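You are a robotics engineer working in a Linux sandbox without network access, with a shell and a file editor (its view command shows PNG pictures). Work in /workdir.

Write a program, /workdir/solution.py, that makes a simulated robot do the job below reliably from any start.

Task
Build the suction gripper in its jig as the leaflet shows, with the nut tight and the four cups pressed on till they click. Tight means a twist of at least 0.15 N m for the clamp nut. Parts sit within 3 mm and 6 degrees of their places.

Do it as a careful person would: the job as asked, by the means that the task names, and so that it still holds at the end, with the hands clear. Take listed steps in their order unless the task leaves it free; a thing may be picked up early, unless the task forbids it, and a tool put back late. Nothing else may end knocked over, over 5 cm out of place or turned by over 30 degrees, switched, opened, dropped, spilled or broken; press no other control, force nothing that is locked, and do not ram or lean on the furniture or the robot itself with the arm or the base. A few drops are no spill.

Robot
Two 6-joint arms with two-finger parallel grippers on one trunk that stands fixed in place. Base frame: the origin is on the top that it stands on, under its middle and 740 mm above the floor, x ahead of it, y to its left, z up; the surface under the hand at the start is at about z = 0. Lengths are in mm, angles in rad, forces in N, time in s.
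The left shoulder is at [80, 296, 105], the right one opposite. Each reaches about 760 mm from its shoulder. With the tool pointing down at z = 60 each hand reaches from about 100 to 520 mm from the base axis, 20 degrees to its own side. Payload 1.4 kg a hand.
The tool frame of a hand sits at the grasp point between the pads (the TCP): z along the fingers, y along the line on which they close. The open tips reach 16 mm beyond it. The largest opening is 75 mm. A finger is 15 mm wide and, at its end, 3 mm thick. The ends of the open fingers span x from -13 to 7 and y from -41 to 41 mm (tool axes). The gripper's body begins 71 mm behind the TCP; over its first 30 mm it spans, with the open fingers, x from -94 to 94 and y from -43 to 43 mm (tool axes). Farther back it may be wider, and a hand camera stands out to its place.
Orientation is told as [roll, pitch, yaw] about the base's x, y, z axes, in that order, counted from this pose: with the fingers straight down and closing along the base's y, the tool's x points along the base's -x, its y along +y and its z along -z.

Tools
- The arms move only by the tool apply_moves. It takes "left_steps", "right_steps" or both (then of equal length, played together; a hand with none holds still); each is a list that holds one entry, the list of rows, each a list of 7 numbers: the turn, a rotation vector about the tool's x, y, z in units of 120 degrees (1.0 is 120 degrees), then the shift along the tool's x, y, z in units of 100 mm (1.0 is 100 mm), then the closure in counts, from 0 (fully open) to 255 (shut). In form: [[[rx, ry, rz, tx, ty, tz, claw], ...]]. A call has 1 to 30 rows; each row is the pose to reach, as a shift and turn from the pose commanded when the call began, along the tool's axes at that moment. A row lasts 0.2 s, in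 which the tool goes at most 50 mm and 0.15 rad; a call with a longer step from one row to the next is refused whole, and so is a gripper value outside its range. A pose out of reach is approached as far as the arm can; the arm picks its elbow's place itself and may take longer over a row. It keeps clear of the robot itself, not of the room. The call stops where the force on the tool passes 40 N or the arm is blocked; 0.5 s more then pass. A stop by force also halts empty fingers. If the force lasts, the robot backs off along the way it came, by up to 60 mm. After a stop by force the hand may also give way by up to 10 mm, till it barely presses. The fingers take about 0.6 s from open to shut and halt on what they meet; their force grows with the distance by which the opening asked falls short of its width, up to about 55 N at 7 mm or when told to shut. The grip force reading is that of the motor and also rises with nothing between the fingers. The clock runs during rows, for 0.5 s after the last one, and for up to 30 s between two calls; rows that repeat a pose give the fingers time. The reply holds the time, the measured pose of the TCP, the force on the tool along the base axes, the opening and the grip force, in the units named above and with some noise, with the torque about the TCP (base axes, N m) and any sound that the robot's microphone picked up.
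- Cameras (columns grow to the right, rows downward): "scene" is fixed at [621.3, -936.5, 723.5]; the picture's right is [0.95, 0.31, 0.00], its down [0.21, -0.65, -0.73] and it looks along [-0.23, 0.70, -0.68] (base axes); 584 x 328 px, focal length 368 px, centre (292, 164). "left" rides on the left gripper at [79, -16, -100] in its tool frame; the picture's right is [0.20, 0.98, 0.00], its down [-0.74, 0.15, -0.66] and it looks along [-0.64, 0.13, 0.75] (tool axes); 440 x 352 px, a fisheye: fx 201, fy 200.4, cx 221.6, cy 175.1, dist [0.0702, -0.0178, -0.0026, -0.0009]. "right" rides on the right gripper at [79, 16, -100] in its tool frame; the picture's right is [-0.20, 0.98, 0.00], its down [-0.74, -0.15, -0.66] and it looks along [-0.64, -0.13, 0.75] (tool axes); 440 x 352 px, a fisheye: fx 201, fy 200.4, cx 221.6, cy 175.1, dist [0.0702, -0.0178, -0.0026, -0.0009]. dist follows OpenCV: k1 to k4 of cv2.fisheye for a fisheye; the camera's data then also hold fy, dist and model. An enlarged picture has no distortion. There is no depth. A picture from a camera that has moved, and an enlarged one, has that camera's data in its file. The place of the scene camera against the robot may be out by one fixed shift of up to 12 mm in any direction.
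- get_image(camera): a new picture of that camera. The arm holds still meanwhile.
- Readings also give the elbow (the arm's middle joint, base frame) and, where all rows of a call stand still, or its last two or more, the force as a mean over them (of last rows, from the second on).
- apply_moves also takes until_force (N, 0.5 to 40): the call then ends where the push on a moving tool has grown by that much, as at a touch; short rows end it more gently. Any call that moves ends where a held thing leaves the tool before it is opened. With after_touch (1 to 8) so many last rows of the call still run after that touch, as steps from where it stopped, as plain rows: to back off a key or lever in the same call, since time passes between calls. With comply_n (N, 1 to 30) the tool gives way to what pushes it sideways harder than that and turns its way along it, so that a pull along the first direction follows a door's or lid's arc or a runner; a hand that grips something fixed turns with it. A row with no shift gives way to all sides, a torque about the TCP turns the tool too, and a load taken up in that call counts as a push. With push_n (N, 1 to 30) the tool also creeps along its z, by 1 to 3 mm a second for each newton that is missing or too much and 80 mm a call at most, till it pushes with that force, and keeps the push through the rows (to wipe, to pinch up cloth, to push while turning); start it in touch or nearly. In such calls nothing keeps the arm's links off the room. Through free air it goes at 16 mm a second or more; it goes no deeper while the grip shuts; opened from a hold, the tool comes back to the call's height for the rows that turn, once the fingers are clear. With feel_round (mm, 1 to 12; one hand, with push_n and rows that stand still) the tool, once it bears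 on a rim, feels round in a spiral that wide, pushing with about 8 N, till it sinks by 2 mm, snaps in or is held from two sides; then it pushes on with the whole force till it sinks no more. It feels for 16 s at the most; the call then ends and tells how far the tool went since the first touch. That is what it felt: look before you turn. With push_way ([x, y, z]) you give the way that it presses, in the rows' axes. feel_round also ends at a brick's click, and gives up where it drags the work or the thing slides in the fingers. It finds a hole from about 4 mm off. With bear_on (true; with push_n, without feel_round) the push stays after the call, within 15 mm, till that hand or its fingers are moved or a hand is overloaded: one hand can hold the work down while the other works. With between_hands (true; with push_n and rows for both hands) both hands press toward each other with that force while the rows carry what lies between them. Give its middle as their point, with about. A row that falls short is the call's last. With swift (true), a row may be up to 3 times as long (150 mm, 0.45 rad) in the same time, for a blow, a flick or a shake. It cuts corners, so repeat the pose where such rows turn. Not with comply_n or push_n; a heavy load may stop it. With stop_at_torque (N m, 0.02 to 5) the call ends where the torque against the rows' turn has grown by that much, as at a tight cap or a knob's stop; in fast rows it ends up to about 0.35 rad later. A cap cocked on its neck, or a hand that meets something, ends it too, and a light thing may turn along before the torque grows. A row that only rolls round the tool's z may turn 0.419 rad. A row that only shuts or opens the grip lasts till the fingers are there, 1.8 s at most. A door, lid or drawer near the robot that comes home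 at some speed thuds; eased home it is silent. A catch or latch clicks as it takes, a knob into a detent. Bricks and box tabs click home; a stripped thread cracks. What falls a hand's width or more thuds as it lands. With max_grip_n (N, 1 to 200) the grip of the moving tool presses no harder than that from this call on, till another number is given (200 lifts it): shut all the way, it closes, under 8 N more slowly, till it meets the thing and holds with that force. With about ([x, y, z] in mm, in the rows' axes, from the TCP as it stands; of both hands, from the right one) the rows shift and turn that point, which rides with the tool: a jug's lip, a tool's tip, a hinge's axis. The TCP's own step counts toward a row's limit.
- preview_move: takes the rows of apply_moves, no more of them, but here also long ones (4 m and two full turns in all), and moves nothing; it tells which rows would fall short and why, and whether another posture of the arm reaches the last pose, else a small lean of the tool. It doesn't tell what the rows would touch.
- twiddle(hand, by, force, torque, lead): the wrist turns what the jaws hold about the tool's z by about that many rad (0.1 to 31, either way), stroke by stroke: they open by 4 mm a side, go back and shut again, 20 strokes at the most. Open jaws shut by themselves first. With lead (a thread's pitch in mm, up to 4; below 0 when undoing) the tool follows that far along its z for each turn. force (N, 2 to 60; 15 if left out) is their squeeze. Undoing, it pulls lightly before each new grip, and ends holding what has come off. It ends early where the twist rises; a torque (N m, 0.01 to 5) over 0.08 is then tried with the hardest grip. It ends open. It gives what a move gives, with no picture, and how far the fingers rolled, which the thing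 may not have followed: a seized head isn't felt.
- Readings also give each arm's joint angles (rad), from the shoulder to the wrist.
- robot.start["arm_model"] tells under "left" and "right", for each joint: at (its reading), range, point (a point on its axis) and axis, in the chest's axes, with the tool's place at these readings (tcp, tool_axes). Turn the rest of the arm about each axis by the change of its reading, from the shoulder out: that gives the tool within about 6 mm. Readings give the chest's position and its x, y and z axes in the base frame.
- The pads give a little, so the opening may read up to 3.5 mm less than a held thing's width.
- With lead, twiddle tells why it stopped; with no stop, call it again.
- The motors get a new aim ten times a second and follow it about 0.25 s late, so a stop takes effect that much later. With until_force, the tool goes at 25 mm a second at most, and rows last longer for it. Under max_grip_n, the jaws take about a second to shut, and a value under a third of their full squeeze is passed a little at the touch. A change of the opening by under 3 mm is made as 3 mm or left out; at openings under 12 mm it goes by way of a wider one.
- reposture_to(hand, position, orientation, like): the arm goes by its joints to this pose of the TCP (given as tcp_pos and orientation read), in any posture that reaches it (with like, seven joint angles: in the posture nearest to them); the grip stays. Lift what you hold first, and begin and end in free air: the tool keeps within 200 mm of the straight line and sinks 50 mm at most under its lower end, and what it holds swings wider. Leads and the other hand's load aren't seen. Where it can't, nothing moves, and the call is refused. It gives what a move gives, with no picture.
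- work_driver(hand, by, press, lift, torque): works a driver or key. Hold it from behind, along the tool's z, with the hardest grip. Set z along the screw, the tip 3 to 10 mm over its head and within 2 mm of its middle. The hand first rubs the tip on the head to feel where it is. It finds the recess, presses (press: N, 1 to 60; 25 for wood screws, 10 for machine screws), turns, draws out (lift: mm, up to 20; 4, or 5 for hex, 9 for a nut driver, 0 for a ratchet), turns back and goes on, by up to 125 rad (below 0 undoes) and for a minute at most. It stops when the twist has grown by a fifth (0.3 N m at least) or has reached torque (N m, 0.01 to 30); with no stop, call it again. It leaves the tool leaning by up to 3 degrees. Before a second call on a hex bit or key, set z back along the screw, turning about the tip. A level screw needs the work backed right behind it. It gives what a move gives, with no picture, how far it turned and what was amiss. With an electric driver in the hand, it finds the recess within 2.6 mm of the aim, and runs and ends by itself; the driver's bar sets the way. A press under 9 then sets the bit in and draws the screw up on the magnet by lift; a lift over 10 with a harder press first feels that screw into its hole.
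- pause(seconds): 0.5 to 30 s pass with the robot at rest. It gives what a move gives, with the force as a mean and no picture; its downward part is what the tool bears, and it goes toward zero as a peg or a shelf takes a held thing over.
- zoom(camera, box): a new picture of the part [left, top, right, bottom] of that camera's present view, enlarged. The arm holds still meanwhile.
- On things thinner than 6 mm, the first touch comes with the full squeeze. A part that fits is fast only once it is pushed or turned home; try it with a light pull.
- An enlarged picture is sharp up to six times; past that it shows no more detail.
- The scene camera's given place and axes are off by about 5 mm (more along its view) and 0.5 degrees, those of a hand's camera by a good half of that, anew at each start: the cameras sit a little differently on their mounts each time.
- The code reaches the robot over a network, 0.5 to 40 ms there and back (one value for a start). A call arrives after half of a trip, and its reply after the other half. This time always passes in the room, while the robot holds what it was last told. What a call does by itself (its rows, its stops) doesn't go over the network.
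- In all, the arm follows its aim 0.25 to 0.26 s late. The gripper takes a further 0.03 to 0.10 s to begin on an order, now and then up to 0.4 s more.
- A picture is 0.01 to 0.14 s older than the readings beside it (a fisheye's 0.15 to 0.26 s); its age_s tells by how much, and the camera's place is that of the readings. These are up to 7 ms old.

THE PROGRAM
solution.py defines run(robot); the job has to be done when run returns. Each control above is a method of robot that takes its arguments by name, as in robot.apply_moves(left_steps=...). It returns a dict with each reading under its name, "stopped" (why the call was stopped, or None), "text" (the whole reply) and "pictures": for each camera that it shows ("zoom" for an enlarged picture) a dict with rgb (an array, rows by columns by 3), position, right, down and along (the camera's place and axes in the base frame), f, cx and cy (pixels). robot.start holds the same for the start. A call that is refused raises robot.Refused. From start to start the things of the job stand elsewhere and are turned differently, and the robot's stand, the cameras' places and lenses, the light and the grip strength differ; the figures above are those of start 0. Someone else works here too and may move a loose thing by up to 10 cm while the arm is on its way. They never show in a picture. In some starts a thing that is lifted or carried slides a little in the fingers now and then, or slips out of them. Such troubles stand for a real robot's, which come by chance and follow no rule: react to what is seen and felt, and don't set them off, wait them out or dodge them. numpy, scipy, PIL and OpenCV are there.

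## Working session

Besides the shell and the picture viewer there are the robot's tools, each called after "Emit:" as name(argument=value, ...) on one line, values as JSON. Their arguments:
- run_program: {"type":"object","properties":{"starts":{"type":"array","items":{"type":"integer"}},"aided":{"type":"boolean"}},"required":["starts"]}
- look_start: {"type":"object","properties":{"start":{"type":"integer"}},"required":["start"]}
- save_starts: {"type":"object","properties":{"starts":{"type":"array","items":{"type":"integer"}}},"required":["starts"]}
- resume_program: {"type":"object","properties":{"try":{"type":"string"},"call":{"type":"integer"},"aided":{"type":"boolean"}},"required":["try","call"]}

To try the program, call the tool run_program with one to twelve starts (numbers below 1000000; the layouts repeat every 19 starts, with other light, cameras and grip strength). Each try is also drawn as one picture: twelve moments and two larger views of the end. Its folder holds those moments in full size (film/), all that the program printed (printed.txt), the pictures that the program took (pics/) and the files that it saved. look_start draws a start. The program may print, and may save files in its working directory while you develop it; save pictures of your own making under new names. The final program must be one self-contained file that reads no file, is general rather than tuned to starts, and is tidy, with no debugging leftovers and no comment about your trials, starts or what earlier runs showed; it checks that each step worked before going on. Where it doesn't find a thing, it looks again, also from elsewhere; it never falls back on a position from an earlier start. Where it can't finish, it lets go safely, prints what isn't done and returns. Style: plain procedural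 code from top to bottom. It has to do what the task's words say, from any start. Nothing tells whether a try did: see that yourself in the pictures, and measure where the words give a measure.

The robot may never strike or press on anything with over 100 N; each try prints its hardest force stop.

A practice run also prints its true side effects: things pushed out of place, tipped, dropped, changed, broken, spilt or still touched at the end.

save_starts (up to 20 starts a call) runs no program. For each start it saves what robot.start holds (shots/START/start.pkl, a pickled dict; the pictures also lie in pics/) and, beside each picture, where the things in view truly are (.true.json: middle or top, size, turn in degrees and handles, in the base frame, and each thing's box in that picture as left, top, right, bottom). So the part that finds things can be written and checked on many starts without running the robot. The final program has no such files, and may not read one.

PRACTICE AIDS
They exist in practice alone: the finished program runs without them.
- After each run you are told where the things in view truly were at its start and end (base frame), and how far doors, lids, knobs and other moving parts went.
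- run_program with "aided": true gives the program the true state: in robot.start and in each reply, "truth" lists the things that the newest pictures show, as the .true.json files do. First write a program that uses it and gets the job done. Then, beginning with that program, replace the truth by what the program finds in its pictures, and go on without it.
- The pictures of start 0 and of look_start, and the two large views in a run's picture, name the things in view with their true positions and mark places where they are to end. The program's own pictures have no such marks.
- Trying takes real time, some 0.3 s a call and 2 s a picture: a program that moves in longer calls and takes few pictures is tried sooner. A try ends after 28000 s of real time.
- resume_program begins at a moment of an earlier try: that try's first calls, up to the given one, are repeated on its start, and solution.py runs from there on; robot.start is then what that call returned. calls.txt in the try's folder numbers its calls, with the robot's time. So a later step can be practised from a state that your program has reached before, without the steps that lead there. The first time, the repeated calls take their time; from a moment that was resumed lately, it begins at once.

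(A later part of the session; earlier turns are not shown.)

```bash
cd /workdir && cat src/30_vision* src/35_find*
```

```text
# ------------------------------------------------------------------ vision

def prepared(picture, pose=None):
    """Adds the camera's pose and the picture as lightness and two white-balanced colour planes."""
    told = shift(picture["position"])
    told[:3, :3] = Rotation.from_matrix(np.c_[picture["right"], picture["down"], picture["along"]]).as_matrix()
    rgb, white = picture["rgb"], np.ones(3, np.float32)
    sample = np.float32(rgb[::4, ::4].reshape(-1, 3))
    sample = sample[(np.ptp(sample, axis=1) < 0.3 * sample.max(1)) & (sample.min(1) > 25) & (sample.max(1) < 250)]
    if len(sample) > 200:
        white = np.median(sample / sample.mean(1, keepdims=True), axis=0)
    return dict(picture, told=told, pose=told if pose is None else pose, white=white, planes=planes_of(rgb / white),
                size=rgb.shape[1::-1], tints={})


def planes_of(rgb):
    return rgb @ np.array([[0.3, 1, 0.5], [0.55, -1, 0.5], [0.15, 0, -1]], np.float32)


def project(picture, points):
    """Pixels of points given in the camera's own axes."""
    x, y, z = np.moveaxis(np.asarray(points, float), -1, 0)
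    if picture.get("model") == "fisheye":
        r = np.hypot(x, y) + 1e-9
        t = np.minimum(np.arctan2(r, z), 1.4)
        scale = t * np.polyval([*picture["dist"][::-1], 1], t * t) / r
    else:
        scale = 1 / np.maximum(z, 1e-3)
    return np.stack([picture["f"] * scale * x + picture["cx"] - 0.5,
                     picture.get("fy", picture["f"]) * scale * y + picture["cy"] - 0.5], -1)


def pixels(picture, points):
    return project(picture, moved(inv(picture["pose"]), points))


def inside(picture, uv, border=2.0):
    return np.all((uv >= border) & (uv <= np.array(picture["size"]) - 1 - border), axis=-1)


def sampled(image, uv):
    flat = np.ascontiguousarray(uv, np.float32).reshape(-1, uv.shape[-2], 2)
    values = cv2.remap(image, flat, None, cv2.INTER_LINEAR, borderMode=cv2.BORDER_REPLICATE)
    return values.reshape(uv.shape[:-1] + image.shape[2:])


def cast(eye, rays, bodies):
    """Distance to, and shaded colour of, what each ray meets among (shape, pose) bodies."""
    depth, colour = np.full(len(rays), 1e9), np.tile(np.array(TABLE, float), (len(rays), 1))
    for shape, T in bodies:
        origin, local = moved(inv(T), eye), rays @ T[:3, :3]
        for part in shape:
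            towards = part["middle"] - origin
            near = np.flatnonzero((local @ towards) ** 2 > towards @ towards - part["radius"] ** 2)
            if not len(near):
                continue
            slope = local[near] @ part["normals"].T
            t = (part["offsets"] - part["normals"] @ origin) / np.where(np.abs(slope) < 1e-9, 1e-9, slope)
            entries = np.where(slope < -1e-9, t, -1e9)
            enter, leave = entries.max(1), np.where(slope >= -1e-9, t, 1e9).min(1)
            hit = (enter < leave) & (enter > 0) & (enter < depth[near])
            up = part["normals"][entries.argmax(1)[hit]] @ T[2, :3]
            depth[near[hit]] = enter[hit]
            colour[near[hit]] = part["colour"] * (0.62 + 0.38 * np.maximum(up, -0.5))[:, None]
    return depth, colour


def outline(picture, shape, T, others, most=500, faint=False):
    """Visible edge points of a shape: own coordinates, normals in the picture, and the change of colour across.

    With faint, it includes the stretches of the silhouette that have much the colour of what lies behind.
    """
    eye = picture["pose"][:3, 3]
    edges = np.vstack([np.c_[part["edges"], np.full(len(part["edges"]), part["sharp"])] for part in shape])
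    sight = moved(inv(T), eye) - edges[:, :3]
    front = np.c_[np.sum(sight * edges[:, 6:9], 1), np.sum(sight * edges[:, 9:12], 1)] > 0
    crease = front.all(1) & (np.sum(edges[:, 6:9] * edges[:, 9:12], 1) < 0.6)
    edges = edges[(front[:, 0] != front[:, 1]) | crease]
    edges = edges[inside(picture, pixels(picture, moved(T, edges[:, :3])), 4)]
    edges = edges[np.linspace(0, len(edges) - 1, min(len(edges), 2 * most)).astype(int)]
    points, along = moved(T, edges[:, :3]), edges[:, 3:6] @ T[:3, :3].T
    reach = norm(points - eye)
    across = unit(np.cross(along, points - eye))
    uv = pixels(picture, points)
    tangent = unit(pixels(picture, points + 0.1 * along) - uv)
    normal = np.c_[-tangent[:, 1], tangent[:, 0]]
    px_per_mm = np.sum((pixels(picture, points + 0.1 * across) - uv) * normal, 1) / 0.1
    aside = across / np.where(np.abs(px_per_mm) < 1e-3, 1e-3, px_per_mm)[:, None]
    rays = unit(points - eye + np.array([-2.5, -0.3, 0.3, 2.5])[:, None, None] * aside)
    depth, colour = cast(eye, rays.reshape(-1, 3), [(shape, T), *others])
    depth, colour = depth.reshape(4, -1), planes_of(colour.reshape(4, -1, 3))
    change = colour[2] - colour[1]
    clean = np.maximum(norm(colour[0] - colour[1]), norm(colour[3] - colour[2])) < 0.45 * np.maximum(norm(change), 12)
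    marked = np.where(np.ptp(depth[1:3], axis=0) > 4, faint | (norm(change) > 12), edges[:, 13] * norm(change) > 12)
    keep = clean & marked & (depth[1:3].max(0) > reach - 0.3 - norm(aside))
    return edges[keep, :3] - edges[keep, 12:13] * [0, 0, 1], normal[keep], change[keep]


def responses(picture, uv, normal, change, reach):
    """How strongly the picture shows the expected change at each half pixel along the normals.

    With no change given, any counts, lightness most: that is exact on shiny things, whose rims lose their colour.
    """
    steps = np.arange(-reach - 2, reach + 2.1, 0.5)
    line = uv[:, None] + steps[:, None] * normal[:, None]
    tangent = np.c_[-normal[:, 1], normal[:, 0]][:, None]
    profile = sum(sampled(picture["planes"], line + k * tangent) for k in (-1.2, 0, 1.2)) / 3
    slope = ndimage.gaussian_filter1d(profile, 1.8, axis=1, order=1) * 2
    if change is None:
        response = norm(slope * [1, 0.35, 0.35])
    else:
        coloured = norm(change[:, 1:]) > 25
        response = np.einsum("nsc,nc->ns", slope, unit(change * np.where(coloured[:, None], [0.05, 1, 1], [1, 0, 0])))
        response[~coloured] -= 0.5 * norm(slope[~coloured][..., 1:])
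    response[~inside(picture, line, 1)] = 0
    return steps[4:-4], response[:, 4:-4]


def matches(picture, uv, normal, change, reach):
    """Offset along each normal to the likeliest edge, and its strength."""
    steps, response = responses(picture, uv, normal, change, reach)
    peak = (response[:, 1:-1] > response[:, :-2]) & (response[:, 1:-1] >= response[:, 2:])
    merit = np.where(peak, np.minimum(response[:, 1:-1], 25) * np.exp(-(steps[1:-1] / reach) ** 2), 0)
    best, rows = merit.argmax(1) + 1, np.arange(len(uv))
    a, b, c = response[rows, best - 1], response[rows, best], response[rows, best + 1]
    return steps[best] + 0.25 * np.clip((a - c) / np.minimum(a - 2 * b + c, -1e-6), -1, 1), np.where(merit.max(1) > 0, b, 0)


def fit_pose(pictures, shape, T0, spread, others=(), reaches=(8, 4, 2.5), frame=None, start=np.zeros(6), most=500, finish=()):
    """Moves a shape until its edges lie on those in the pictures.

    spread says how far it may be from T0, in mm and rad along the axes of frame (its own, if none is given).
    Returns the pose, the share of its edges that were found, their number, and the pose's covariance.
    """
    frame = T0 if frame is None else frame
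    x, rest = np.array(start, float), inv(frame) @ T0
    prior, nudges = np.diag(1 / np.square(spread)), np.diag([0.01] * 3 + [1e-4] * 3)
    share, count, stiffness = 0.0, 0, prior
    for stage, reach in enumerate([*reaches, *finish]):
        T, found = frame @ motion(x) @ rest, []
        for picture in pictures:
            points, normal, change = outline(picture, shape, T, others, most, stage >= len(reaches))
            if len(points):
                uv = pixels(picture, moved(T, points))
                offset, strength = matches(picture, uv, normal, change if stage < len(reaches) else None, reach)
                found.append((picture, points, normal, np.sum(uv * normal, 1) + offset, strength))
        if not found:
            return T, 0.0, 0, inv(prior)
        strength = np.concatenate([f[4] for f in found])
        trust = np.clip((strength - 1) / 3, 0, 1)

        def misses(v):
            P = frame @ motion(v) @ rest
            return np.concatenate([np.sum(pixels(f[0], moved(P, f[1])) * f[2], 1) - f[3] for f in found])

        for scale in np.geomspace(0.6 * reach, max(0.15 * reach, 0.5), 4):
            miss = misses(x)
            J = np.array([(misses(x + nudge) - miss) / nudge.sum() for nudge in nudges])
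            weight = trust / (1 + (miss / scale) ** 2) ** 2 / (2 * scale) ** 2
            stiffness = (J * weight) @ J.T + prior
            x = x - np.linalg.solve(stiffness, (J * weight) @ miss + prior @ x)
        good = (np.abs(misses(x)) < 0.48 * reach) & (strength > 1.8)
        share, count = good.mean(), int(good.sum())
    return frame @ motion(x) @ rest, share, count, inv(stiffness)


def narrowing(picture, kind, T, reach):
    """How far to seek a thing's edges (pixels) in each round of a fit, beginning with reach (mm)."""
    scale = scale_at(picture, moved(T, KINDS[kind]["middle"]))
    last = max(2.5, KINDS[kind].get("rough", 0.55) * scale)
    first = max(1.2 * last, reach * scale)
    return np.geomspace(first, last, 3 + int(np.log2(first / last)))


# ----------------------------------------------------------- finding things

HUES = {"red": (-14, 11, 0.5), "orange": (13, 33, 0.5), "brass": (35, 58, 0.42), "green": (61, 170, 0.3), "blue": (195, 230, 0.5)}
ENOUGH = {"light": 0.25, "dark": 0.35, "busy": 0.25}  # how much a thing has to stand out; 0.5 for a colour


def tint_of(rgb, tint):
    """How much each pixel has of a colour, of lightness or of darkness."""
    hue, saturation, value = cv2.split(cv2.cvtColor(rgb.astype(np.float32), cv2.COLOR_RGB2HSV))
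    if tint in HUES:
        low, high, least = HUES[tint]
        off = np.abs(wrap(hue - (low + high) / 2, 360)) - (high - low) / 2
        return np.clip(0.5 - off / 4, 0, 1) * np.clip((saturation - least) * 8 + 0.5, 0, 1) * (value > 12)
    return np.log(value + 4) * (-1 if tint == "dark" else 1)


def tint_map(picture, tint, px_per_mm):
    """A picture's map of one tint; "busy" is fine detail, such as a spring's wire."""
    blur = 2 ** np.clip(np.round(np.log2(0.6 * px_per_mm) * 2) / 2, -0.5, 2) if tint == "busy" else 0.7
    if (tint, blur) not in picture["tints"]:
        picture["tints"] = {key: values for key, values in picture["tints"].items() if key[0] == tint}
        if tint == "busy":
            light = np.log(picture["planes"][..., 0] + 4)
            detail = np.abs(cv2.GaussianBlur(light, (0, 0), blur) - cv2.GaussianBlur(light, (0, 0), 2.5 * blur))
            values = np.clip(cv2.GaussianBlur(detail, (0, 0), 1.5 * blur) / 0.05, 0, 1)
        else:
            strips = np.array_split(picture["rgb"], 1 + picture["rgb"].size // 1500000)
            values = np.vstack([tint_of(cv2.GaussianBlur(strip / picture["white"], (0, 0), blur), tint) for strip in strips])
        picture["tints"][tint, blur] = np.float32(values)
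    return picture["tints"][tint, blur]


def open_view(picture, bodies):
    """1 where none of the bodies covers the picture."""
    mask = np.ones(picture["size"][::-1], np.uint8)
    for shape, T in bodies:
        for part in shape:
            corners = moved(inv(picture["pose"]) @ T, part["corners"])
            ahead, behind = corners[corners[:, 2] > 10], corners[corners[:, 2] <= 10]
            a, b = np.repeat(ahead, len(behind), 0), np.tile(behind, (len(ahead), 1))
            corners = np.vstack([ahead, a + (b - a) * (10 - a[:, 2:]) / (b[:, 2:] - a[:, 2:])])
            if len(corners):
                cv2.fillConvexPoly(mask, cv2.convexHull(np.clip(project(picture, corners), -3e4, 3e4).astype(np.int32)), 0)
    return cv2.copyMakeBorder(mask[1:-1, 1:-1], 1, 1, 1, 1, cv2.BORDER_CONSTANT).astype(np.float32)


def shrunk(mask, rim):
    return cv2.erode(mask, np.ones((2 * int(rim) + 1,) * 2, np.uint8))


def rays_through(picture, uv):
    local = np.concatenate([(uv + 0.5 - [picture["cx"], picture["cy"]]) / picture["f"], np.ones_like(uv[..., :1])], -1)
    return unit(local @ picture["pose"][:3, :3].T)


def at_height(picture, uv, z):
    eye, ray = picture["pose"][:3, 3], rays_through(picture, uv)
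    return eye + ray * (z - eye[2]) / ray[..., 2:]


def scale_at(picture, point):
    return picture["f"] / max(moved(inv(picture["pose"]), point)[2], 20)


def blobs(picture, mask, kind, centre, reach, height):
    """Spots at a height over the table where a blob of the kind's tint and size shows, the clearest first."""
    size, tint = KINDS[kind]["size"], KINDS[kind]["tint"]
    step = np.clip(size / 5, 2.5, 6)
    line = np.arange(-reach - 2 * size, reach + 2 * size, step)
    grid = np.stack([*np.meshgrid(centre[0] + line, centre[1] + line), np.full((len(line),) * 2, height)], -1)
    uv = pixels(picture, grid)
    seen = sampled(mask, uv)
    values = sampled(tint_map(picture, tint, scale_at(picture, [*centre[:2], 0])), uv) * seen
    (inner, cover), (outer, wide) = [[cv2.GaussianBlur(m, (0, 0), k * size / step) for m in (values, seen)] for k in (0.45, 1.4)]
    merit = np.where((cover > 0.3) & (norm(grid[..., :2] - centre[:2]) < reach), inner / (cover + 1e-6) - outer / (wide + 1e-6), 0)
    peaks = (merit == ndimage.maximum_filter(merit, int(1.5 * size / step) | 1)) & (merit > 0.03)
    return grid[peaks][np.argsort(-merit[peaks])]


def slide(picture, mask, kind, T, reach):
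    """Slides a thing's silhouette over its map; returns how well it stands out at best, and the pose there."""
    shape, tint = KINDS[kind]["shape"], KINDS[kind]["tint"]
    middle = moved(T, KINDS[kind]["middle"])
    scale = scale_at(picture, middle)
    corners = pixels(picture, moved(T, np.vstack([part["corners"] for part in shape])))
    low, high = corners.min(0), corners.max(0)
    cell = (high - low).max() / 36
    rim, spare = 4, int(np.clip(reach * scale / cell, 2, 40))
    uv = np.stack(np.meshgrid(*[np.arange(a - (rim + spare) * cell, b + (rim + spare) * cell, cell) for a, b in zip(low, high)]), -1)
    rays = rays_through(picture, uv[spare:-spare, spare:-spare])
    depth, colour = cast(picture["pose"][:3, 3], rays.reshape(-1, 3), [(shape, T)])
    body = (depth < 1e8).reshape(rays.shape[:2]).astype(np.uint8)
    around = cv2.dilate(body, np.ones((2 * rim - 1,) * 2, np.uint8)) - body
    if tint != "busy":
        shown = tint_of(colour.reshape(rays.shape), tint)
        body = body * (shown > shown[0, 0] + 0.3)
    seen = shrunk(sampled(mask, uv), 2.5 * scale / cell * (tint == "busy"))
    values = sampled(tint_map(picture, tint, scale), uv) * seen
    (inner, cover), (outer, wide) = [[cv2.matchTemplate(m, np.float32(w / max(w.sum(), 1)), cv2.TM_CCORR) for m in (values, seen)]
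                                     for w in (body, around)]
    merit = np.where((cover > 0.45) & (wide > 0.3), (inner / (cover + 1e-6) - outer / (wide + 1e-6)) * np.minimum(cover + 0.3, 1), -1)
    row, column = np.unravel_index(merit.argmax(), merit.shape)
    there = at_height(picture, pixels(picture, middle) + (np.array([column, row]) - spare) * cell, middle[2])
    return merit.max(), shift(there - middle) @ T


def find(picture, kind, centre, reach, hiding, rests=(np.eye(4),), most=1, sureness=2.0):
    """The things of a kind within reach of a spot, as (how well it fits, how well it stands out, pose), the surest first.

    hiding are the bodies that may cover them; sureness is how well the table's height is known (mm).
    """
    about, mask, found = KINDS[kind], open_view(picture, hiding), []
    height = np.mean([moved(rest, about["middle"])[2] for rest in rests])
    for blob in blobs(picture, mask, kind, np.asarray(centre, float), reach, height)[:3 * most + 3]:
        trials = []
        for rest in rests:
            folds = 1 if is_lying(rest) else about["folds"]
            poses = turn(2, np.arange(0, 2 * np.pi / folds - 0.01, np.pi / 12) if folds else [0]) @ rest
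            tried = [slide(picture, mask, kind, shift(*(blob - moved(T, about["middle"]))[:2]) @ T, 0.8 * about["size"] + 2 + 10 * is_lying(rest))
                     for T in poses]
            trials += sorted(tried, key=lambda trial: -trial[0])[:2]
        least, fits = max(ENOUGH.get(about["tint"], 0.5), 0.85 * max(standing for standing, _ in trials)), []
        for standing, T in trials:
            if standing > least:
                T, share = settle_on_table(picture, kind, T, hiding, 0.08 * about["size"] + 2, sureness)
                fits.append((share, standing, T))
        if fits:
            share, standing, T = max(fits, key=lambda fit: fit[0])
            if all(norm(T[:2, 3] - other[:2, 3]) > about["size"] for _, _, other in found):
                found.append((share, standing, T))
    return sorted(found, key=lambda f: -f[0])


def ridges_of(image, blur):
    return np.tanh(cv2.GaussianBlur(image, (0, 0), blur) - cv2.GaussianBlur(image, (0, 0), 3 * blur))


def fit_coil(picture, T, hiding):
    """Moves a spring over the table until its wire lies on the bright ridges of a picture; returns its pose and how well it fits."""
    px = scale_at(picture, T[:3, 3])
    ridges = ridges_of(np.log(picture["planes"][..., 0] + 4) / 0.08, max(0.5 * px, 0.5)) * shrunk(open_view(picture, hiding), 2.5 * px)
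    for swing, swings, twist, twists, spare in ((1.45, 15, 2.7, 7, 24), (0.12, 3, 0.6, 3, 8), (0.05, 3, 0.25, 3, 3)):
        middle, trials = moved(T, KINDS["spring"]["middle"]), []
        centre, line = pixels(picture, middle), np.arange(-40 - spare, 41 + spare) * px / 2
        window = sampled(ridges, centre + np.stack(np.meshgrid(line, line), -1))
        power = np.sqrt(cv2.matchTemplate(window ** 2, np.ones((81, 81), np.float32), cv2.TM_CCORR) + 20)
        for yaw, spin in itertools.product(np.linspace(-swing, swing, swings) if is_lying(T) else [0], np.linspace(-twist, twist, twists)):
            P, wire = shift(middle) @ turn(2, yaw) @ shift(-middle) @ T @ turn(2, spin), np.zeros((81, 81), np.uint8)
            course = 40 + (pixels(picture, moved(P, COIL) + [0, 0, 0.3]) - centre) * 2 / px
            cv2.polylines(wire, [np.int32(16 * course)], False, 255, 2, cv2.LINE_AA, 4)
            model = ridges_of(np.float32(wire) / 38, max(1, 1 / px))
            _, merit, _, place = cv2.minMaxLoc(cv2.matchTemplate(window, model / norm(model.ravel()), cv2.TM_CCORR) / power)
            trials.append((merit, shift(at_height(picture, centre + (np.array(place) - spare) * px / 2, middle[2]) - middle) @ P))
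        merit, T = max(trials, key=lambda trial: trial[0])
    return T, 1.75 * merit


def match_print(picture, mask, T, reach):
    """Slides the leaflet's print over a picture; returns how well it matches at best, and the leaflet's pose there."""
    def spots(spare):
        return np.stack(np.meshgrid(np.arange(-210 - spare, 211 + spare, 5), np.arange(-spare, 301 + spare, 5), 0), -1)[:, :, 0]

    x, y, _ = np.moveaxis(spots(0), -1, 0)
    model = ridges_of(np.float32(sum(ink * (x > a) * (x < b) * (y > c) * (y < d) for a, b, c, d, ink in PRINT)) / 3, 1.5)
    model, uv = model / norm(model.ravel()), pixels(picture, moved(T @ SHEET, spots(reach)))
    seen = shrunk(sampled(mask, uv), 1)
    window = ridges_of(5 * sampled(tint_map(picture, "dark", 1), uv), 1.5) * seen
    power = (cv2.matchTemplate(window ** 2, np.ones_like(model), cv2.TM_CCORR) + 20) * (cv2.matchTemplate(seen, model ** 2, cv2.TM_CCORR) + 0.5)
    _, merit, _, place = cv2.minMaxLoc(cv2.matchTemplate(window, model, cv2.TM_CCORR) / np.sqrt(power / 1.5))
    middle, there = moved(T @ SHEET, [[0, 150, 0], [*(5 * np.array(place) - reach + [0, 150]), 0]])
    return merit, shift(at_height(picture, pixels(picture, there), middle[2]) - middle) @ T


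def settle_on_table(picture, kind, T, hiding, reach, sureness, thorough=False):
    """Fits a thing that rests on a level surface and lies within reach (mm) of T; returns its pose and how well it fits."""
    if kind == "spring":
        return fit_coil(picture, T, hiding)
    lean = 0.03 if is_lying(T) else sureness / 800
    spread = [2 * reach, 2 * reach, sureness, lean, lean, 0.3 if KINDS[kind]["folds"] or is_lying(T) else 1e-4]
    starts = [T, T @ turn(2, np.pi)] if kind == "ejector" else [T]  # its dark body alone doesn't tell which way round it is
    best = T, 0.0
    for x, y in ((0, 0), (1, 0), (-1, 0), (0, 1), (0, -1)):
        for P in shift(x * reach, y * reach) @ np.array(starts):
            fit = fit_pose([picture], KINDS[kind]["shape"], P, spread, hiding, narrowing(picture, kind, P, reach),
                           shift(moved(P, KINDS[kind]["middle"])))
            best = max(best, fit[:2], key=lambda fit: fit[1])
        if best[1] > 0.75 or not thorough:
            break
    return best
```

```bash
cd /workdir && cat src/40_arm*
```

```text
# ---------------------------------------------------- where the hands truly are
# The readings are off by a turn in each joint, the sag of the shoulder, and the seats of the arm and the gripper.

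SAG = 1.8e-5  # rad for each mm of reach
DOUBT = np.r_[[0.06] * 6, 0.5, 20, 20, 6, 0.008, 0.008, 0.02, [8] * 3, [0.01] * 3]
SHOULDER = np.array([0, 1, 0, 0, 0, 0])


def note(reply):
    """Takes in the readings and sounds of a reply."""
    for hand, side in zip(HANDS, (-1, 1)):
        read = np.eye(4)
        read[:3, :3] = Rotation.from_euler("xyz", reply[hand + "_orientation"]).as_matrix()
        read = shift(reply[hand + "_tcp_pos"]) @ read @ DOWN
        q = (np.delete(reply[hand + "_joint angles"], 2) - [0, 0, 0, 0, np.pi / 2, 0]) * [side, 1, 1, 1, side, side]
        rough, weight = forward(hand, q), np.array([20] * 3 + [3000] * 3)
        miss = np.r_[read[:3, 3] - rough[:3, 3], vector(read @ inv(rough))[3:]] * weight
        J = jacobian(hand, q) * weight[:, None]
        S[hand].update(q=q + np.linalg.solve(J.T @ J + 1e6 * np.eye(6), J.T @ miss), gap=reply[hand + "_finger_gap"],
                       force=np.array(reply[hand + "_wrist_force"]), torque=np.array(reply[hand + "_ft_torque"]))
    S["heard"] += " ".join(line for line in reply["text"].splitlines() if not re.match(r"(left|right)(_| joints)|chest |t:", line))
    S["t"] = reply["t"]  # dev
    return reply


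def reach_of(q):
    """How far out the wrist is; the shoulder's load grows with it."""
    return LINKS[1][2] * np.sin(q[..., 1:2]) + LINKS[2][2] * np.sin(q[..., 1:2] + q[..., 2:3] - 0.24)


def true_frames(hand, q=None):
    arm = S[hand]
    q = (arm["q"] if q is None else q) + arm["offsets"]
    frames = [arm["stand"] @ F for F in link_frames(hand, q + arm["sag"] * reach_of(q))]
    return frames[:5] + [frames[5] @ arm["mount"]]


def tool_at(hand, q=None):
    """The true pose of the tool, now or at other angles."""
    return true_frames(hand, q)[5]


def angles_for(hand, T):
    arm = S[hand]
    q = inverse(hand, inv(arm["stand"]) @ T @ inv(arm["mount"]))
    return q - arm["sag"] * reach_of(q) - arm["offsets"]


def adopt(hand, errors):
    arm = S[hand]
    arm.update(errors=errors, offsets=errors[:6], sag=SAG * (1 + errors[6]) * SHOULDER,
               stand=shift(arm["base"]) @ motion(errors[7:13]) @ shift(-arm["base"]),
               mount=arm["told lens"] @ motion(errors[13:]) @ inv(arm["lens"]))


def learn_errors(hand):
    """Fits an arm's errors to its sightings of the jig, and to the heights at which it saw parts stand."""
    arm = S[hand]
    q, seen, weights = (np.array([s[key] for s in arm["sightings"]]) for key in ("q", "seen", "weight"))
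    levels = np.reshape(arm["levels"], (-1, 9))

    def misses(errors):
        adopt(hand, errors)
        off = inv(S["jig"]["pose"]) @ tool_at(hand, q) @ arm["lens"] @ seen
        off = np.c_[off[:, :3, 3], Rotation.from_matrix(off[:, :3, :3]).as_rotvec()]
        up = (tool_at(hand, levels[:, :6]) @ arm["lens"])[:, 2]
        heights = np.sum(up[:, :3] * levels[:, 6:], 1) + up[:, 3]
        return np.r_[np.einsum("nij,ni->nj", weights, off).ravel(), heights / 0.8, errors / DOUBT]

    adopt(hand, least_squares(misses, arm["errors"], x_scale=DOUBT, loss="soft_l1", f_scale=2, max_nfev=25).x)
    S["rms"] = misses(arm["errors"])[:-19].std()  # dev


# ------------------------------------------------------------ keeping clear

FOOT_ZONE = [drum(38, 0, 170), hull(-44, 44, -116, 116, -50, 62, 38), hull(-50, 50, -81, 81, 0, 82, 49)]
MAST_ZONE = [drum(58, -50, 53), drum(25, 0, 100), drum(26, 0, 900, MAST)]
FOREARM = np.array([(0, 0, z, 38) for z in range(-245, 1, 49)] + [(60, 0, -245, 46), (55, 0, -205, 42)], float)


def arm_hulls(hand, q=None):
    F = true_frames(hand, q)
    foot = S[hand]["stand"] @ shift(*S[hand]["base"][:2])
    return [drum(48, 0, 150, foot), hull(-40, 40, -105, 105, 0, 4, frame=foot), drum(42, -264, 45, F[1]),
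            hull(-40, 105, -42, 42, -285, -165, frame=F[2]), drum(38, -245, 40, F[2]), drum(50, -74, 45, F[3]),
            drum(40, -200, -100, F[5] @ shift(-44)), hull(-94, 10, -70, 70, -101, -42, frame=F[5]),
            hull(-45, 7, -55, 55, -42, 16, frame=F[5]), hull(0, 95, -30, 30, -135, -85, frame=F[5])]


def gripper_balls(hand, gap):
    """The gripper as balls (x, y, z, radius) in the tool's axes; those of the fingers are mere points."""
    cuts, balls = np.array(FINGER_CUTS[::-1]), []
    for z in (16, 13.5, 8, 1, -6, -13, -22, -32, -42):
        back, front, recess, thick = (np.interp(z, cuts[:, 0], cuts[:, k]) for k in range(1, 5))
        balls += [(x, side * (gap / 2 + y), z, 0) for x in np.linspace(back, front, 2 + int((front - back) / 14))
                  for y in (recess, thick) for side in (1, -1)]
    for x in np.linspace(-83, -1, 5):
        balls += [(x, y, -55, 14) for y in np.linspace(-1, 1, 5) * (gap / 2 + 19)]
        balls += [(x, y, -82, 20) for y in (-27, 0, 27)]
    camera = S[hand]["lens"][:3, 3]
    balls += [(*(camera + (camera - [-10, 0, -135]) * -k / 5), 13) for k in range(1, 5)]
    return np.array(balls + [(*(camera + [4, 0, -5]), 18), (-44, 0, -125, 40), (-44, 0, -175, 46), (-44, 0, -235, 52)])


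def load_balls(kind, grip):
    """A held part as balls in the tool's axes."""
    balls = []
    for T, half, rounding in KINDS[kind]["hulls"]:
        radius = min(half)
        lines = [np.linspace(radius - h, h - radius, 1 + int(np.ceil(2 * (h - radius) / max(radius, 8)))) for h in half]
        balls += [(*centre, radius) for centre in moved(grip @ T, np.stack(np.meshgrid(*lines), -1).reshape(-1, 3))]
    return np.array(balls)


def hulls_of(thing):
    return [(thing["pose"] @ T, half, rounding) for T, half, rounding in KINDS[thing["kind"]]["hulls"]]


def thing_hulls(but=()):
    return [one for thing in S["things"] if thing["state"] != "held" and not any(thing is b for b in but) for one in hulls_of(thing)]


def all_hulls(but=()):
    """The hulls of all that stands on the table, the arms' feet included."""
    return thing_hulls(but) + arm_hulls("left")[:2] + arm_hulls("right")[:2]


def other_of(hand):
    return HANDS[1 - HANDS.index(hand)]


def obstacles(hand, but=()):
    """The hulls of all that a hand has to keep clear of on its way."""
    other = arm_hulls(other_of(hand))
    return thing_hulls(but) + other[:2] + [(T, half + 15, r + 15) for T, half, r in other[2:]] + arm_hulls(hand)[:2]


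def surroundings(hand, but=()):
    """The hulls round a hand at work, the robot's own zone apart; the other arm is taken as parked out of the way."""
    return thing_hulls([*but, *things("mast")]) + [drum(62, 120, 460, shift(*S[other_of(hand)]["base"][:2]))]


def distances(points, one_hull):
    T, half, rounding = one_hull
    d = np.abs((points - T[:3, 3]) @ T[:3, :3]) - half + [rounding, rounding, 0]
    flat = np.hypot(np.maximum(d[..., 0], 0), np.maximum(d[..., 1], 0)) + np.minimum(np.maximum(d[..., 0], d[..., 1]), 0) - rounding
    return np.hypot(np.maximum(flat, 0), np.maximum(d[..., 2], 0)) + np.minimum(np.maximum(flat, d[..., 2]), 0)


def clearance(tools, balls, hulls, most=30.0):
    """For each tool pose, how far its balls stay from the hulls (up to most), and from the table."""
    if len(tools) > 1500:
        return np.hstack([clearance(some, balls, hulls, most) for some in np.array_split(tools, 1 + len(tools) // 1000)])
    points = balls[:, :3] @ tools[:, :3, :3].transpose(0, 2, 1) + tools[:, None, :3, 3]
    middle = np.array([-10, 0, -70])
    middles, extent = tools[:, :3, :3] @ middle + tools[:, :3, 3], (norm(balls[:, :3] - middle) + balls[:, 3]).max()
    lowest, room = (points[..., 2] - balls[:, 3]).min(1), np.full(len(tools), most)
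    for one in hulls:
        top = one[0][2, 3] + np.abs(one[0][2, :3]) @ one[1]
        near = np.flatnonzero((distances(middles, one) < extent + room) & (lowest < top + room))
        room[near] = np.minimum(room[near], (distances(points[near], one) - balls[:, 3]).min(1, initial=most))
    return room, lowest


def own_room(hand, q, gap):
    """For each set of angles, how far the arm stays outside the zone that the robot keeps free round its own body."""
    F, balls = link_frames(hand, q), gripper_balls(hand, gap)
    balls[balls[:, 0] > 25, 3] -= 7  # the robot allows for less of the camera
    feet = [(shift(*S[side]["base"][:2]) @ T, half, rounding) for side in HANDS for T, half, rounding in FOOT_ZONE]
    return np.minimum.reduce([clearance(F[5], balls, feet + MAST_ZONE)[0], clearance(F[2], FOREARM, MAST_ZONE)[0] - 8,
                              clearance(inv(F[1]) @ F[5], balls, [drum(72, -264, 45)])[0]])


def balls_now(hand, gap=None):
    arm = S[hand]
    balls = gripper_balls(hand, max(arm["gap"], gap or 0))
    return np.vstack([balls, load_balls(arm["load"]["kind"], arm["grip"])]) if arm["load"] else balls


def spaced(hand, corners, mm, rad):
    """Joint angles along straight legs between corners, with steps of the tool no longer than given."""
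    path = [corners[0]]
    for a, b in zip(corners, corners[1:]):
        T = forward(hand, np.linspace(a, b, 5))
        cosine = (np.einsum("nij,nij->n", T[1:, :3, :3], T[:-1, :3, :3]) - 1) / 2
        steps = 4 * max(norm(np.diff(T[:, :3, 3], axis=0)).max() / mm, np.arccos(np.clip(cosine, -1, 1)).max() / rad)
        path += list(np.linspace(a, b, 1 + int(np.ceil(max(steps, np.abs(b - a).max() / (1.2 * rad), 1))))[1:])


def way_to(hand, goal, gap=None):
    """Corners of a way through the joints' angles that rises over the small things and keeps clear of the rest."""
    start, balls, hulls = S[hand]["q"], balls_now(hand, gap), obstacles(hand)
    others = hulls[:-2]

    def is_clear(corners):
        path = spaced(hand, corners, 12, 0.08)
        tools = tool_at(hand, path)
        room, lowest = clearance(tools, balls, hulls)
        gone = np.r_[0, np.cumsum(norm(np.diff(tools[:, :3, 3], axis=0)))]
        aside = [norm(tools[:, :2, 3] - tools[end, :2, 3]) for end in (0, -1)]
        wanted = np.minimum.reduce([room[0] - 2 + 0.1 * gone, room[-1] - 2 + 0.1 * (gone[-1] - gone), np.full(len(path), 22)])
        height = np.minimum.reduce([lowest[0] - 4 + 0.5 * aside[0], lowest[-1] - 4 + 0.5 * aside[1], np.full(len(path), 92)])
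        if (room < wanted).any() or (lowest < height).any():
            return False
        own = np.minimum(own_room(hand, path, max(S[hand]["gap"], gap or 0)), clearance(true_frames(hand, path)[2], FOREARM, others)[0])
        return own.min() >= min(own[0] - 1, own[-1] - 1, 3)

    def lifted(q, lift, fold):
        return np.clip(q + np.array([0, -lift - fold, fold, 0, 0, 0]), Q_LOW, Q_HIGH)

    ways = [[start, goal]]
    for lift, fold in itertools.product((0.08, 0.16, 0.3, 0.5), (0, 0.3, 0.7)):
        a, b = lifted(start, lift, fold), lifted(goal, lift, fold)
        ways += [[start, a, goal], [start, b, goal], [start, a, b, goal]]
    ways.sort(key=lambda way: np.abs(np.diff(way, axis=0) * [1, 1.5, 1.2, 0.6, 0.5, 0.5]).max(1).sum() + 0.05 * len(way))
    for _ in range(150):
        lift, fold = S["dice"].uniform(0.05, 0.5, 2), S["dice"].uniform(-0.2, 0.8, 2)
        middle = np.clip((start + goal) / 2 + S["dice"].normal([0, -0.6, 0.2, 0, 0, 0], [0.4, 0.3, 0.4, 0.3, 0.3, 0.6]), Q_LOW, Q_HIGH)
        ways.append([start, lifted(start, lift[0], fold[0]), middle, lifted(goal, lift[1], fold[1]), goal])
    return next((way for way in ways if is_clear(np.array(way))), None)


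# ------------------------------------------------------------------- moving

STIFFNESS = np.array([80, 80, 80, 10, 10, 10]) * 1000  # N mm for each rad
FRICTION = np.array([[9, 0, 14, 20, 17, 14], [9, 0, 20, 23, 17, 14]]) / 1000


def lag(q, way):
    """How far friction holds each joint behind its order, going forward (1) or back (-1)."""
    load = np.maximum(reach_of(q), 180) * SHOULDER / 1e6
    return way * np.where(way > 0, FRICTION[0] + 65 * load, FRICTION[1] + 90 * load)


def claw_for(gap):
    return int(np.clip(round(255 * (1 - gap / 75)), 0, 255))


def reset_aim(hand):
    """Orders the arm to where it is, so that its commanded pose is known again."""
    arm = S[hand]
    T = forward(hand, arm["q"])
    angles = Rotation.from_matrix((T @ DOWN)[:3, :3]).as_euler("xyz")
    arm["aim"] = arm["q"]
    with contextlib.suppress(S["robot"].Refused):  # an arm that has stopped short of its own body is ordered there already
        note(S["robot"].reposture_to(hand=hand, position=T[:3, 3].tolist(), orientation=angles.tolist()))


def send(hand, orders, gap=None, **options):
    """Plays joint orders as rows; gap is the opening asked. Returns False where a call was cut short."""
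    arm = S[hand]
    if gap is not None:
        arm["claw"] = claw_for(gap)
    orders = spaced(hand, [arm["aim"], *np.clip(orders, Q_LOW - 0.03, Q_HIGH + 0.03)], 46, 0.14)[1:]
    for rows in np.array_split(orders, -(-len(orders) // 30)):
        steps = [vector(step) for step in inv(forward(hand, arm["aim"])) @ forward(hand, rows)]
        steps = [[*(v[3:] / np.radians(120)), *(v[:3] / 100), arm["claw"]] for v in steps]
        before = len(S["heard"])
        reply = note(S["robot"].apply_moves(**{hand + "_steps": [steps]}, **options))
        arm["aim"] = rows[-1]
        data("send", hand, rows, arm["q"], arm["force"], arm["gap"])  # dev
        if re.sub(r"stops so far: \d+(, the hardest at \d+ N)?", "", S["heard"][before:]).strip(): log("HEARD", S["heard"][before:])  # dev
        if "commanded pose is now the measured one" in S["heard"][before:]:
            arm["aim"] = arm["q"]
            return False
        if reply["stopped"] or re.search("short|out of reach", S["heard"][before:]) or np.abs(arm["q"] - arm["aim"]).max() > 0.07:
            log("RESYNC", reply["stopped"], (arm["q"] - arm["aim"]) * 1000)  # dev
            reset_aim(hand)
            return False
    return True


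def follow(hand, path, gap=None, lead=0.0, **options):
    """Moves along a path of joint angles, leading each joint by its friction, and comes to rest at the end."""
    led = path[1:] + lag(path[1:], np.tanh(np.diff(path, axis=0) * max(len(path) - 1, 1) / 0.004))
    done = send(hand, np.array([*led, led[-1], path[-1]]) + lead, gap, **options)
    if not options and np.abs(S[hand]["q"] - path[-1]).max() > 0.022:
        note(S["robot"].pause(seconds=0.6))  # a stretched arm may still be on its way
    return done


def travel(hand, goal, gap=None):
    """Goes to joint angles by a clear way. Returns whether it got there."""
    way = way_to(hand, goal, gap)
    if way is None: log("no way", hand, S[hand]["q"], goal)  # dev
    return way is not None and follow(hand, spaced(hand, way, 38, 0.115), gap)


def glide(hand, T, gap=None, step=15.0):
    """Goes to a tool pose in a straight line, as nearly as the joints allow."""
    now = tool_at(hand)
    way = vector(inv(now) @ T)
    count = int(np.ceil(max(norm(way[:3]) / step, norm(way[3:]) / 0.08, 1)))
    path = angles_for(hand, np.array([between(now, T, k / count) for k in range(1, count + 1)]))
    path = np.clip(path[~np.isnan(path).any(1)], Q_LOW - 0.02, Q_HIGH + 0.02)
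    return len(path) > 0 and follow(hand, np.vstack([S[hand]["q"], path]), gap)


def lowered(hand, q, depth):
    """The angles at which the shoulder alone has lowered the tool by depth."""
    return q - depth * SHOULDER / jacobian(hand, q)[2, 1]


def sink(hand, depth):
    """Lowers the tool by the shoulder alone, so that no other joint slips."""
    q = S[hand]["q"]
    path = np.linspace(q, lowered(hand, q, depth), 2 + int(abs(depth) / 3))[1:]
    led = path + lag(path, SHOULDER * np.sign(depth))
    return send(hand, [*led, led[-1], path[-1]])


def sink_to(hand, height):
    """Brings the tool down to a height, making up for what friction holds back."""
    extra = 0.0
    for attempt in range(3):
        depth = tool_at(hand)[2, 3] - height
        if depth > 1.2 or (depth < -1.5 and not attempt):
            sink(hand, depth + extra)
            extra += max(tool_at(hand)[2, 3] - height, 0)


def bearing(hand, point, force, twist=0.0):
    """How far the orders have to lead the joints for a point of the tool to press with a force and twist (N mm)."""
    J = jacobian(hand, S[hand]["q"])
    torque = np.cross(tool_at(hand)[:3, :3] @ point, force) + [0, 0, twist]
    return np.r_[force, torque] @ J / STIFFNESS


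def wiggle(hand, point, push, side, twist=0.0):
    """Presses a point of the tool down while a side force goes round, which shakes a part down a chamfer."""
    q, angles = S[hand]["q"], np.arange(16) * np.pi / 4
    down = q + lag(q, SHOULDER) + bearing(hand, point, [0, 0, -push])
    rows = [down + bearing(hand, point, [side * np.cos(a), side * np.sin(a), 0], twist * np.sin(1.5 * a)) for a in angles]
    return send(hand, [down, *rows, down, down])


def miss_of(hand, T, points):
    """How far points of the tool will be from their places at T, once it has sunk to that height."""
    drop = tool_at(hand)[2, 3] - T[2, 3]
    then = tool_at(hand, lowered(hand, S[hand]["q"], drop))
    return max(norm(moved(then, points) - moved(T, points)).max(), 25 * norm(vector(inv(then) @ T)[3:]))


def settle(hand, T, height, tolerance, points, rounds=5):
    """Brings the tool to where it has only to sink by height to be at T. Returns how far it will miss.

    It makes the same short descent again and again and corrects its aim each time.
    All joints turn in that descent, so none sticks, and it ends nearly alike each time.
    """
    arm, goal = S[hand], angles_for(hand, T)
    if np.isnan(goal).any():
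        return np.inf
    goal, run = lowered(hand, goal, -height), np.array([0.016, 0.03, 0.016, 0, 0, 0.025])
    J = jacobian(hand, goal)[:2]
    run[3:5] = np.clip(np.linalg.lstsq(J[:, 3:5], -J @ run, rcond=None)[0], -0.05, 0.05)
    trace = []  # dev
    for attempt in range(rounds):
        end = goal + arm["bias"]
        back, ramp = end - run + lag(end, -np.sign(run)), np.linspace(end - run, end, 6) + lag(end, np.sign(run))
        send(hand, [(arm["q"] + 2 * back) / 3, back, *ramp, ramp[-1], end])
        arm["bias"] = np.clip(arm["bias"] + (goal - arm["q"]) * max(0.8 - 0.2 * attempt, 0.45), -0.02, 0.02)
        trace.append(round(float(miss_of(hand, T, points)), 1))  # dev
        if miss_of(hand, T, points) < tolerance * (1 + 0.15 * attempt):
            break
    log("   settle", trace, arm["bias"] * 1000)  # dev
    return miss_of(hand, T, points)


def backing(tools):
    """The way in which a tool leaves a part, for each mm of height: straight up, or along its fingers if it is tipped backward."""
    return np.where(tools[..., 2, :1] > 0.05, tools[..., :3, 2] / tools[..., 2, 2:3], [0, 0, 1])


def backed(tools, height):
    poses = tools.copy()
    poses[..., :3, 3] += height * backing(tools)
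    return poses


def above(hand, T, height, gap):
    """A tool pose this much over T; where the arm can't be there, it is tipped or shifted a little."""
    outward, poses = turn(2, np.arctan2(*(T[:2, 3] - S[hand]["base"][:2])[::-1])), []
    for tip, out in ((0, 0), (0.1, 0), (0, -10), (0, 10), (0.2, 0), (0, -25), (0, 25), (0.3, 0), (0, -45), (0, 45), (0.2, 30), (0.45, 0)):
        P = shift(out * outward[:3, 0]) @ backed(T, height)
        P[:3, :3] = (outward @ turn(1, -tip) @ inv(outward) @ T)[:3, :3]
        poses.append(P)
    q = angles_for(hand, np.array(poses))
    able = in_range(q) * (1 + (own_room(hand, np.nan_to_num(q), gap) > 0))
    return poses[able.argmax()]
```

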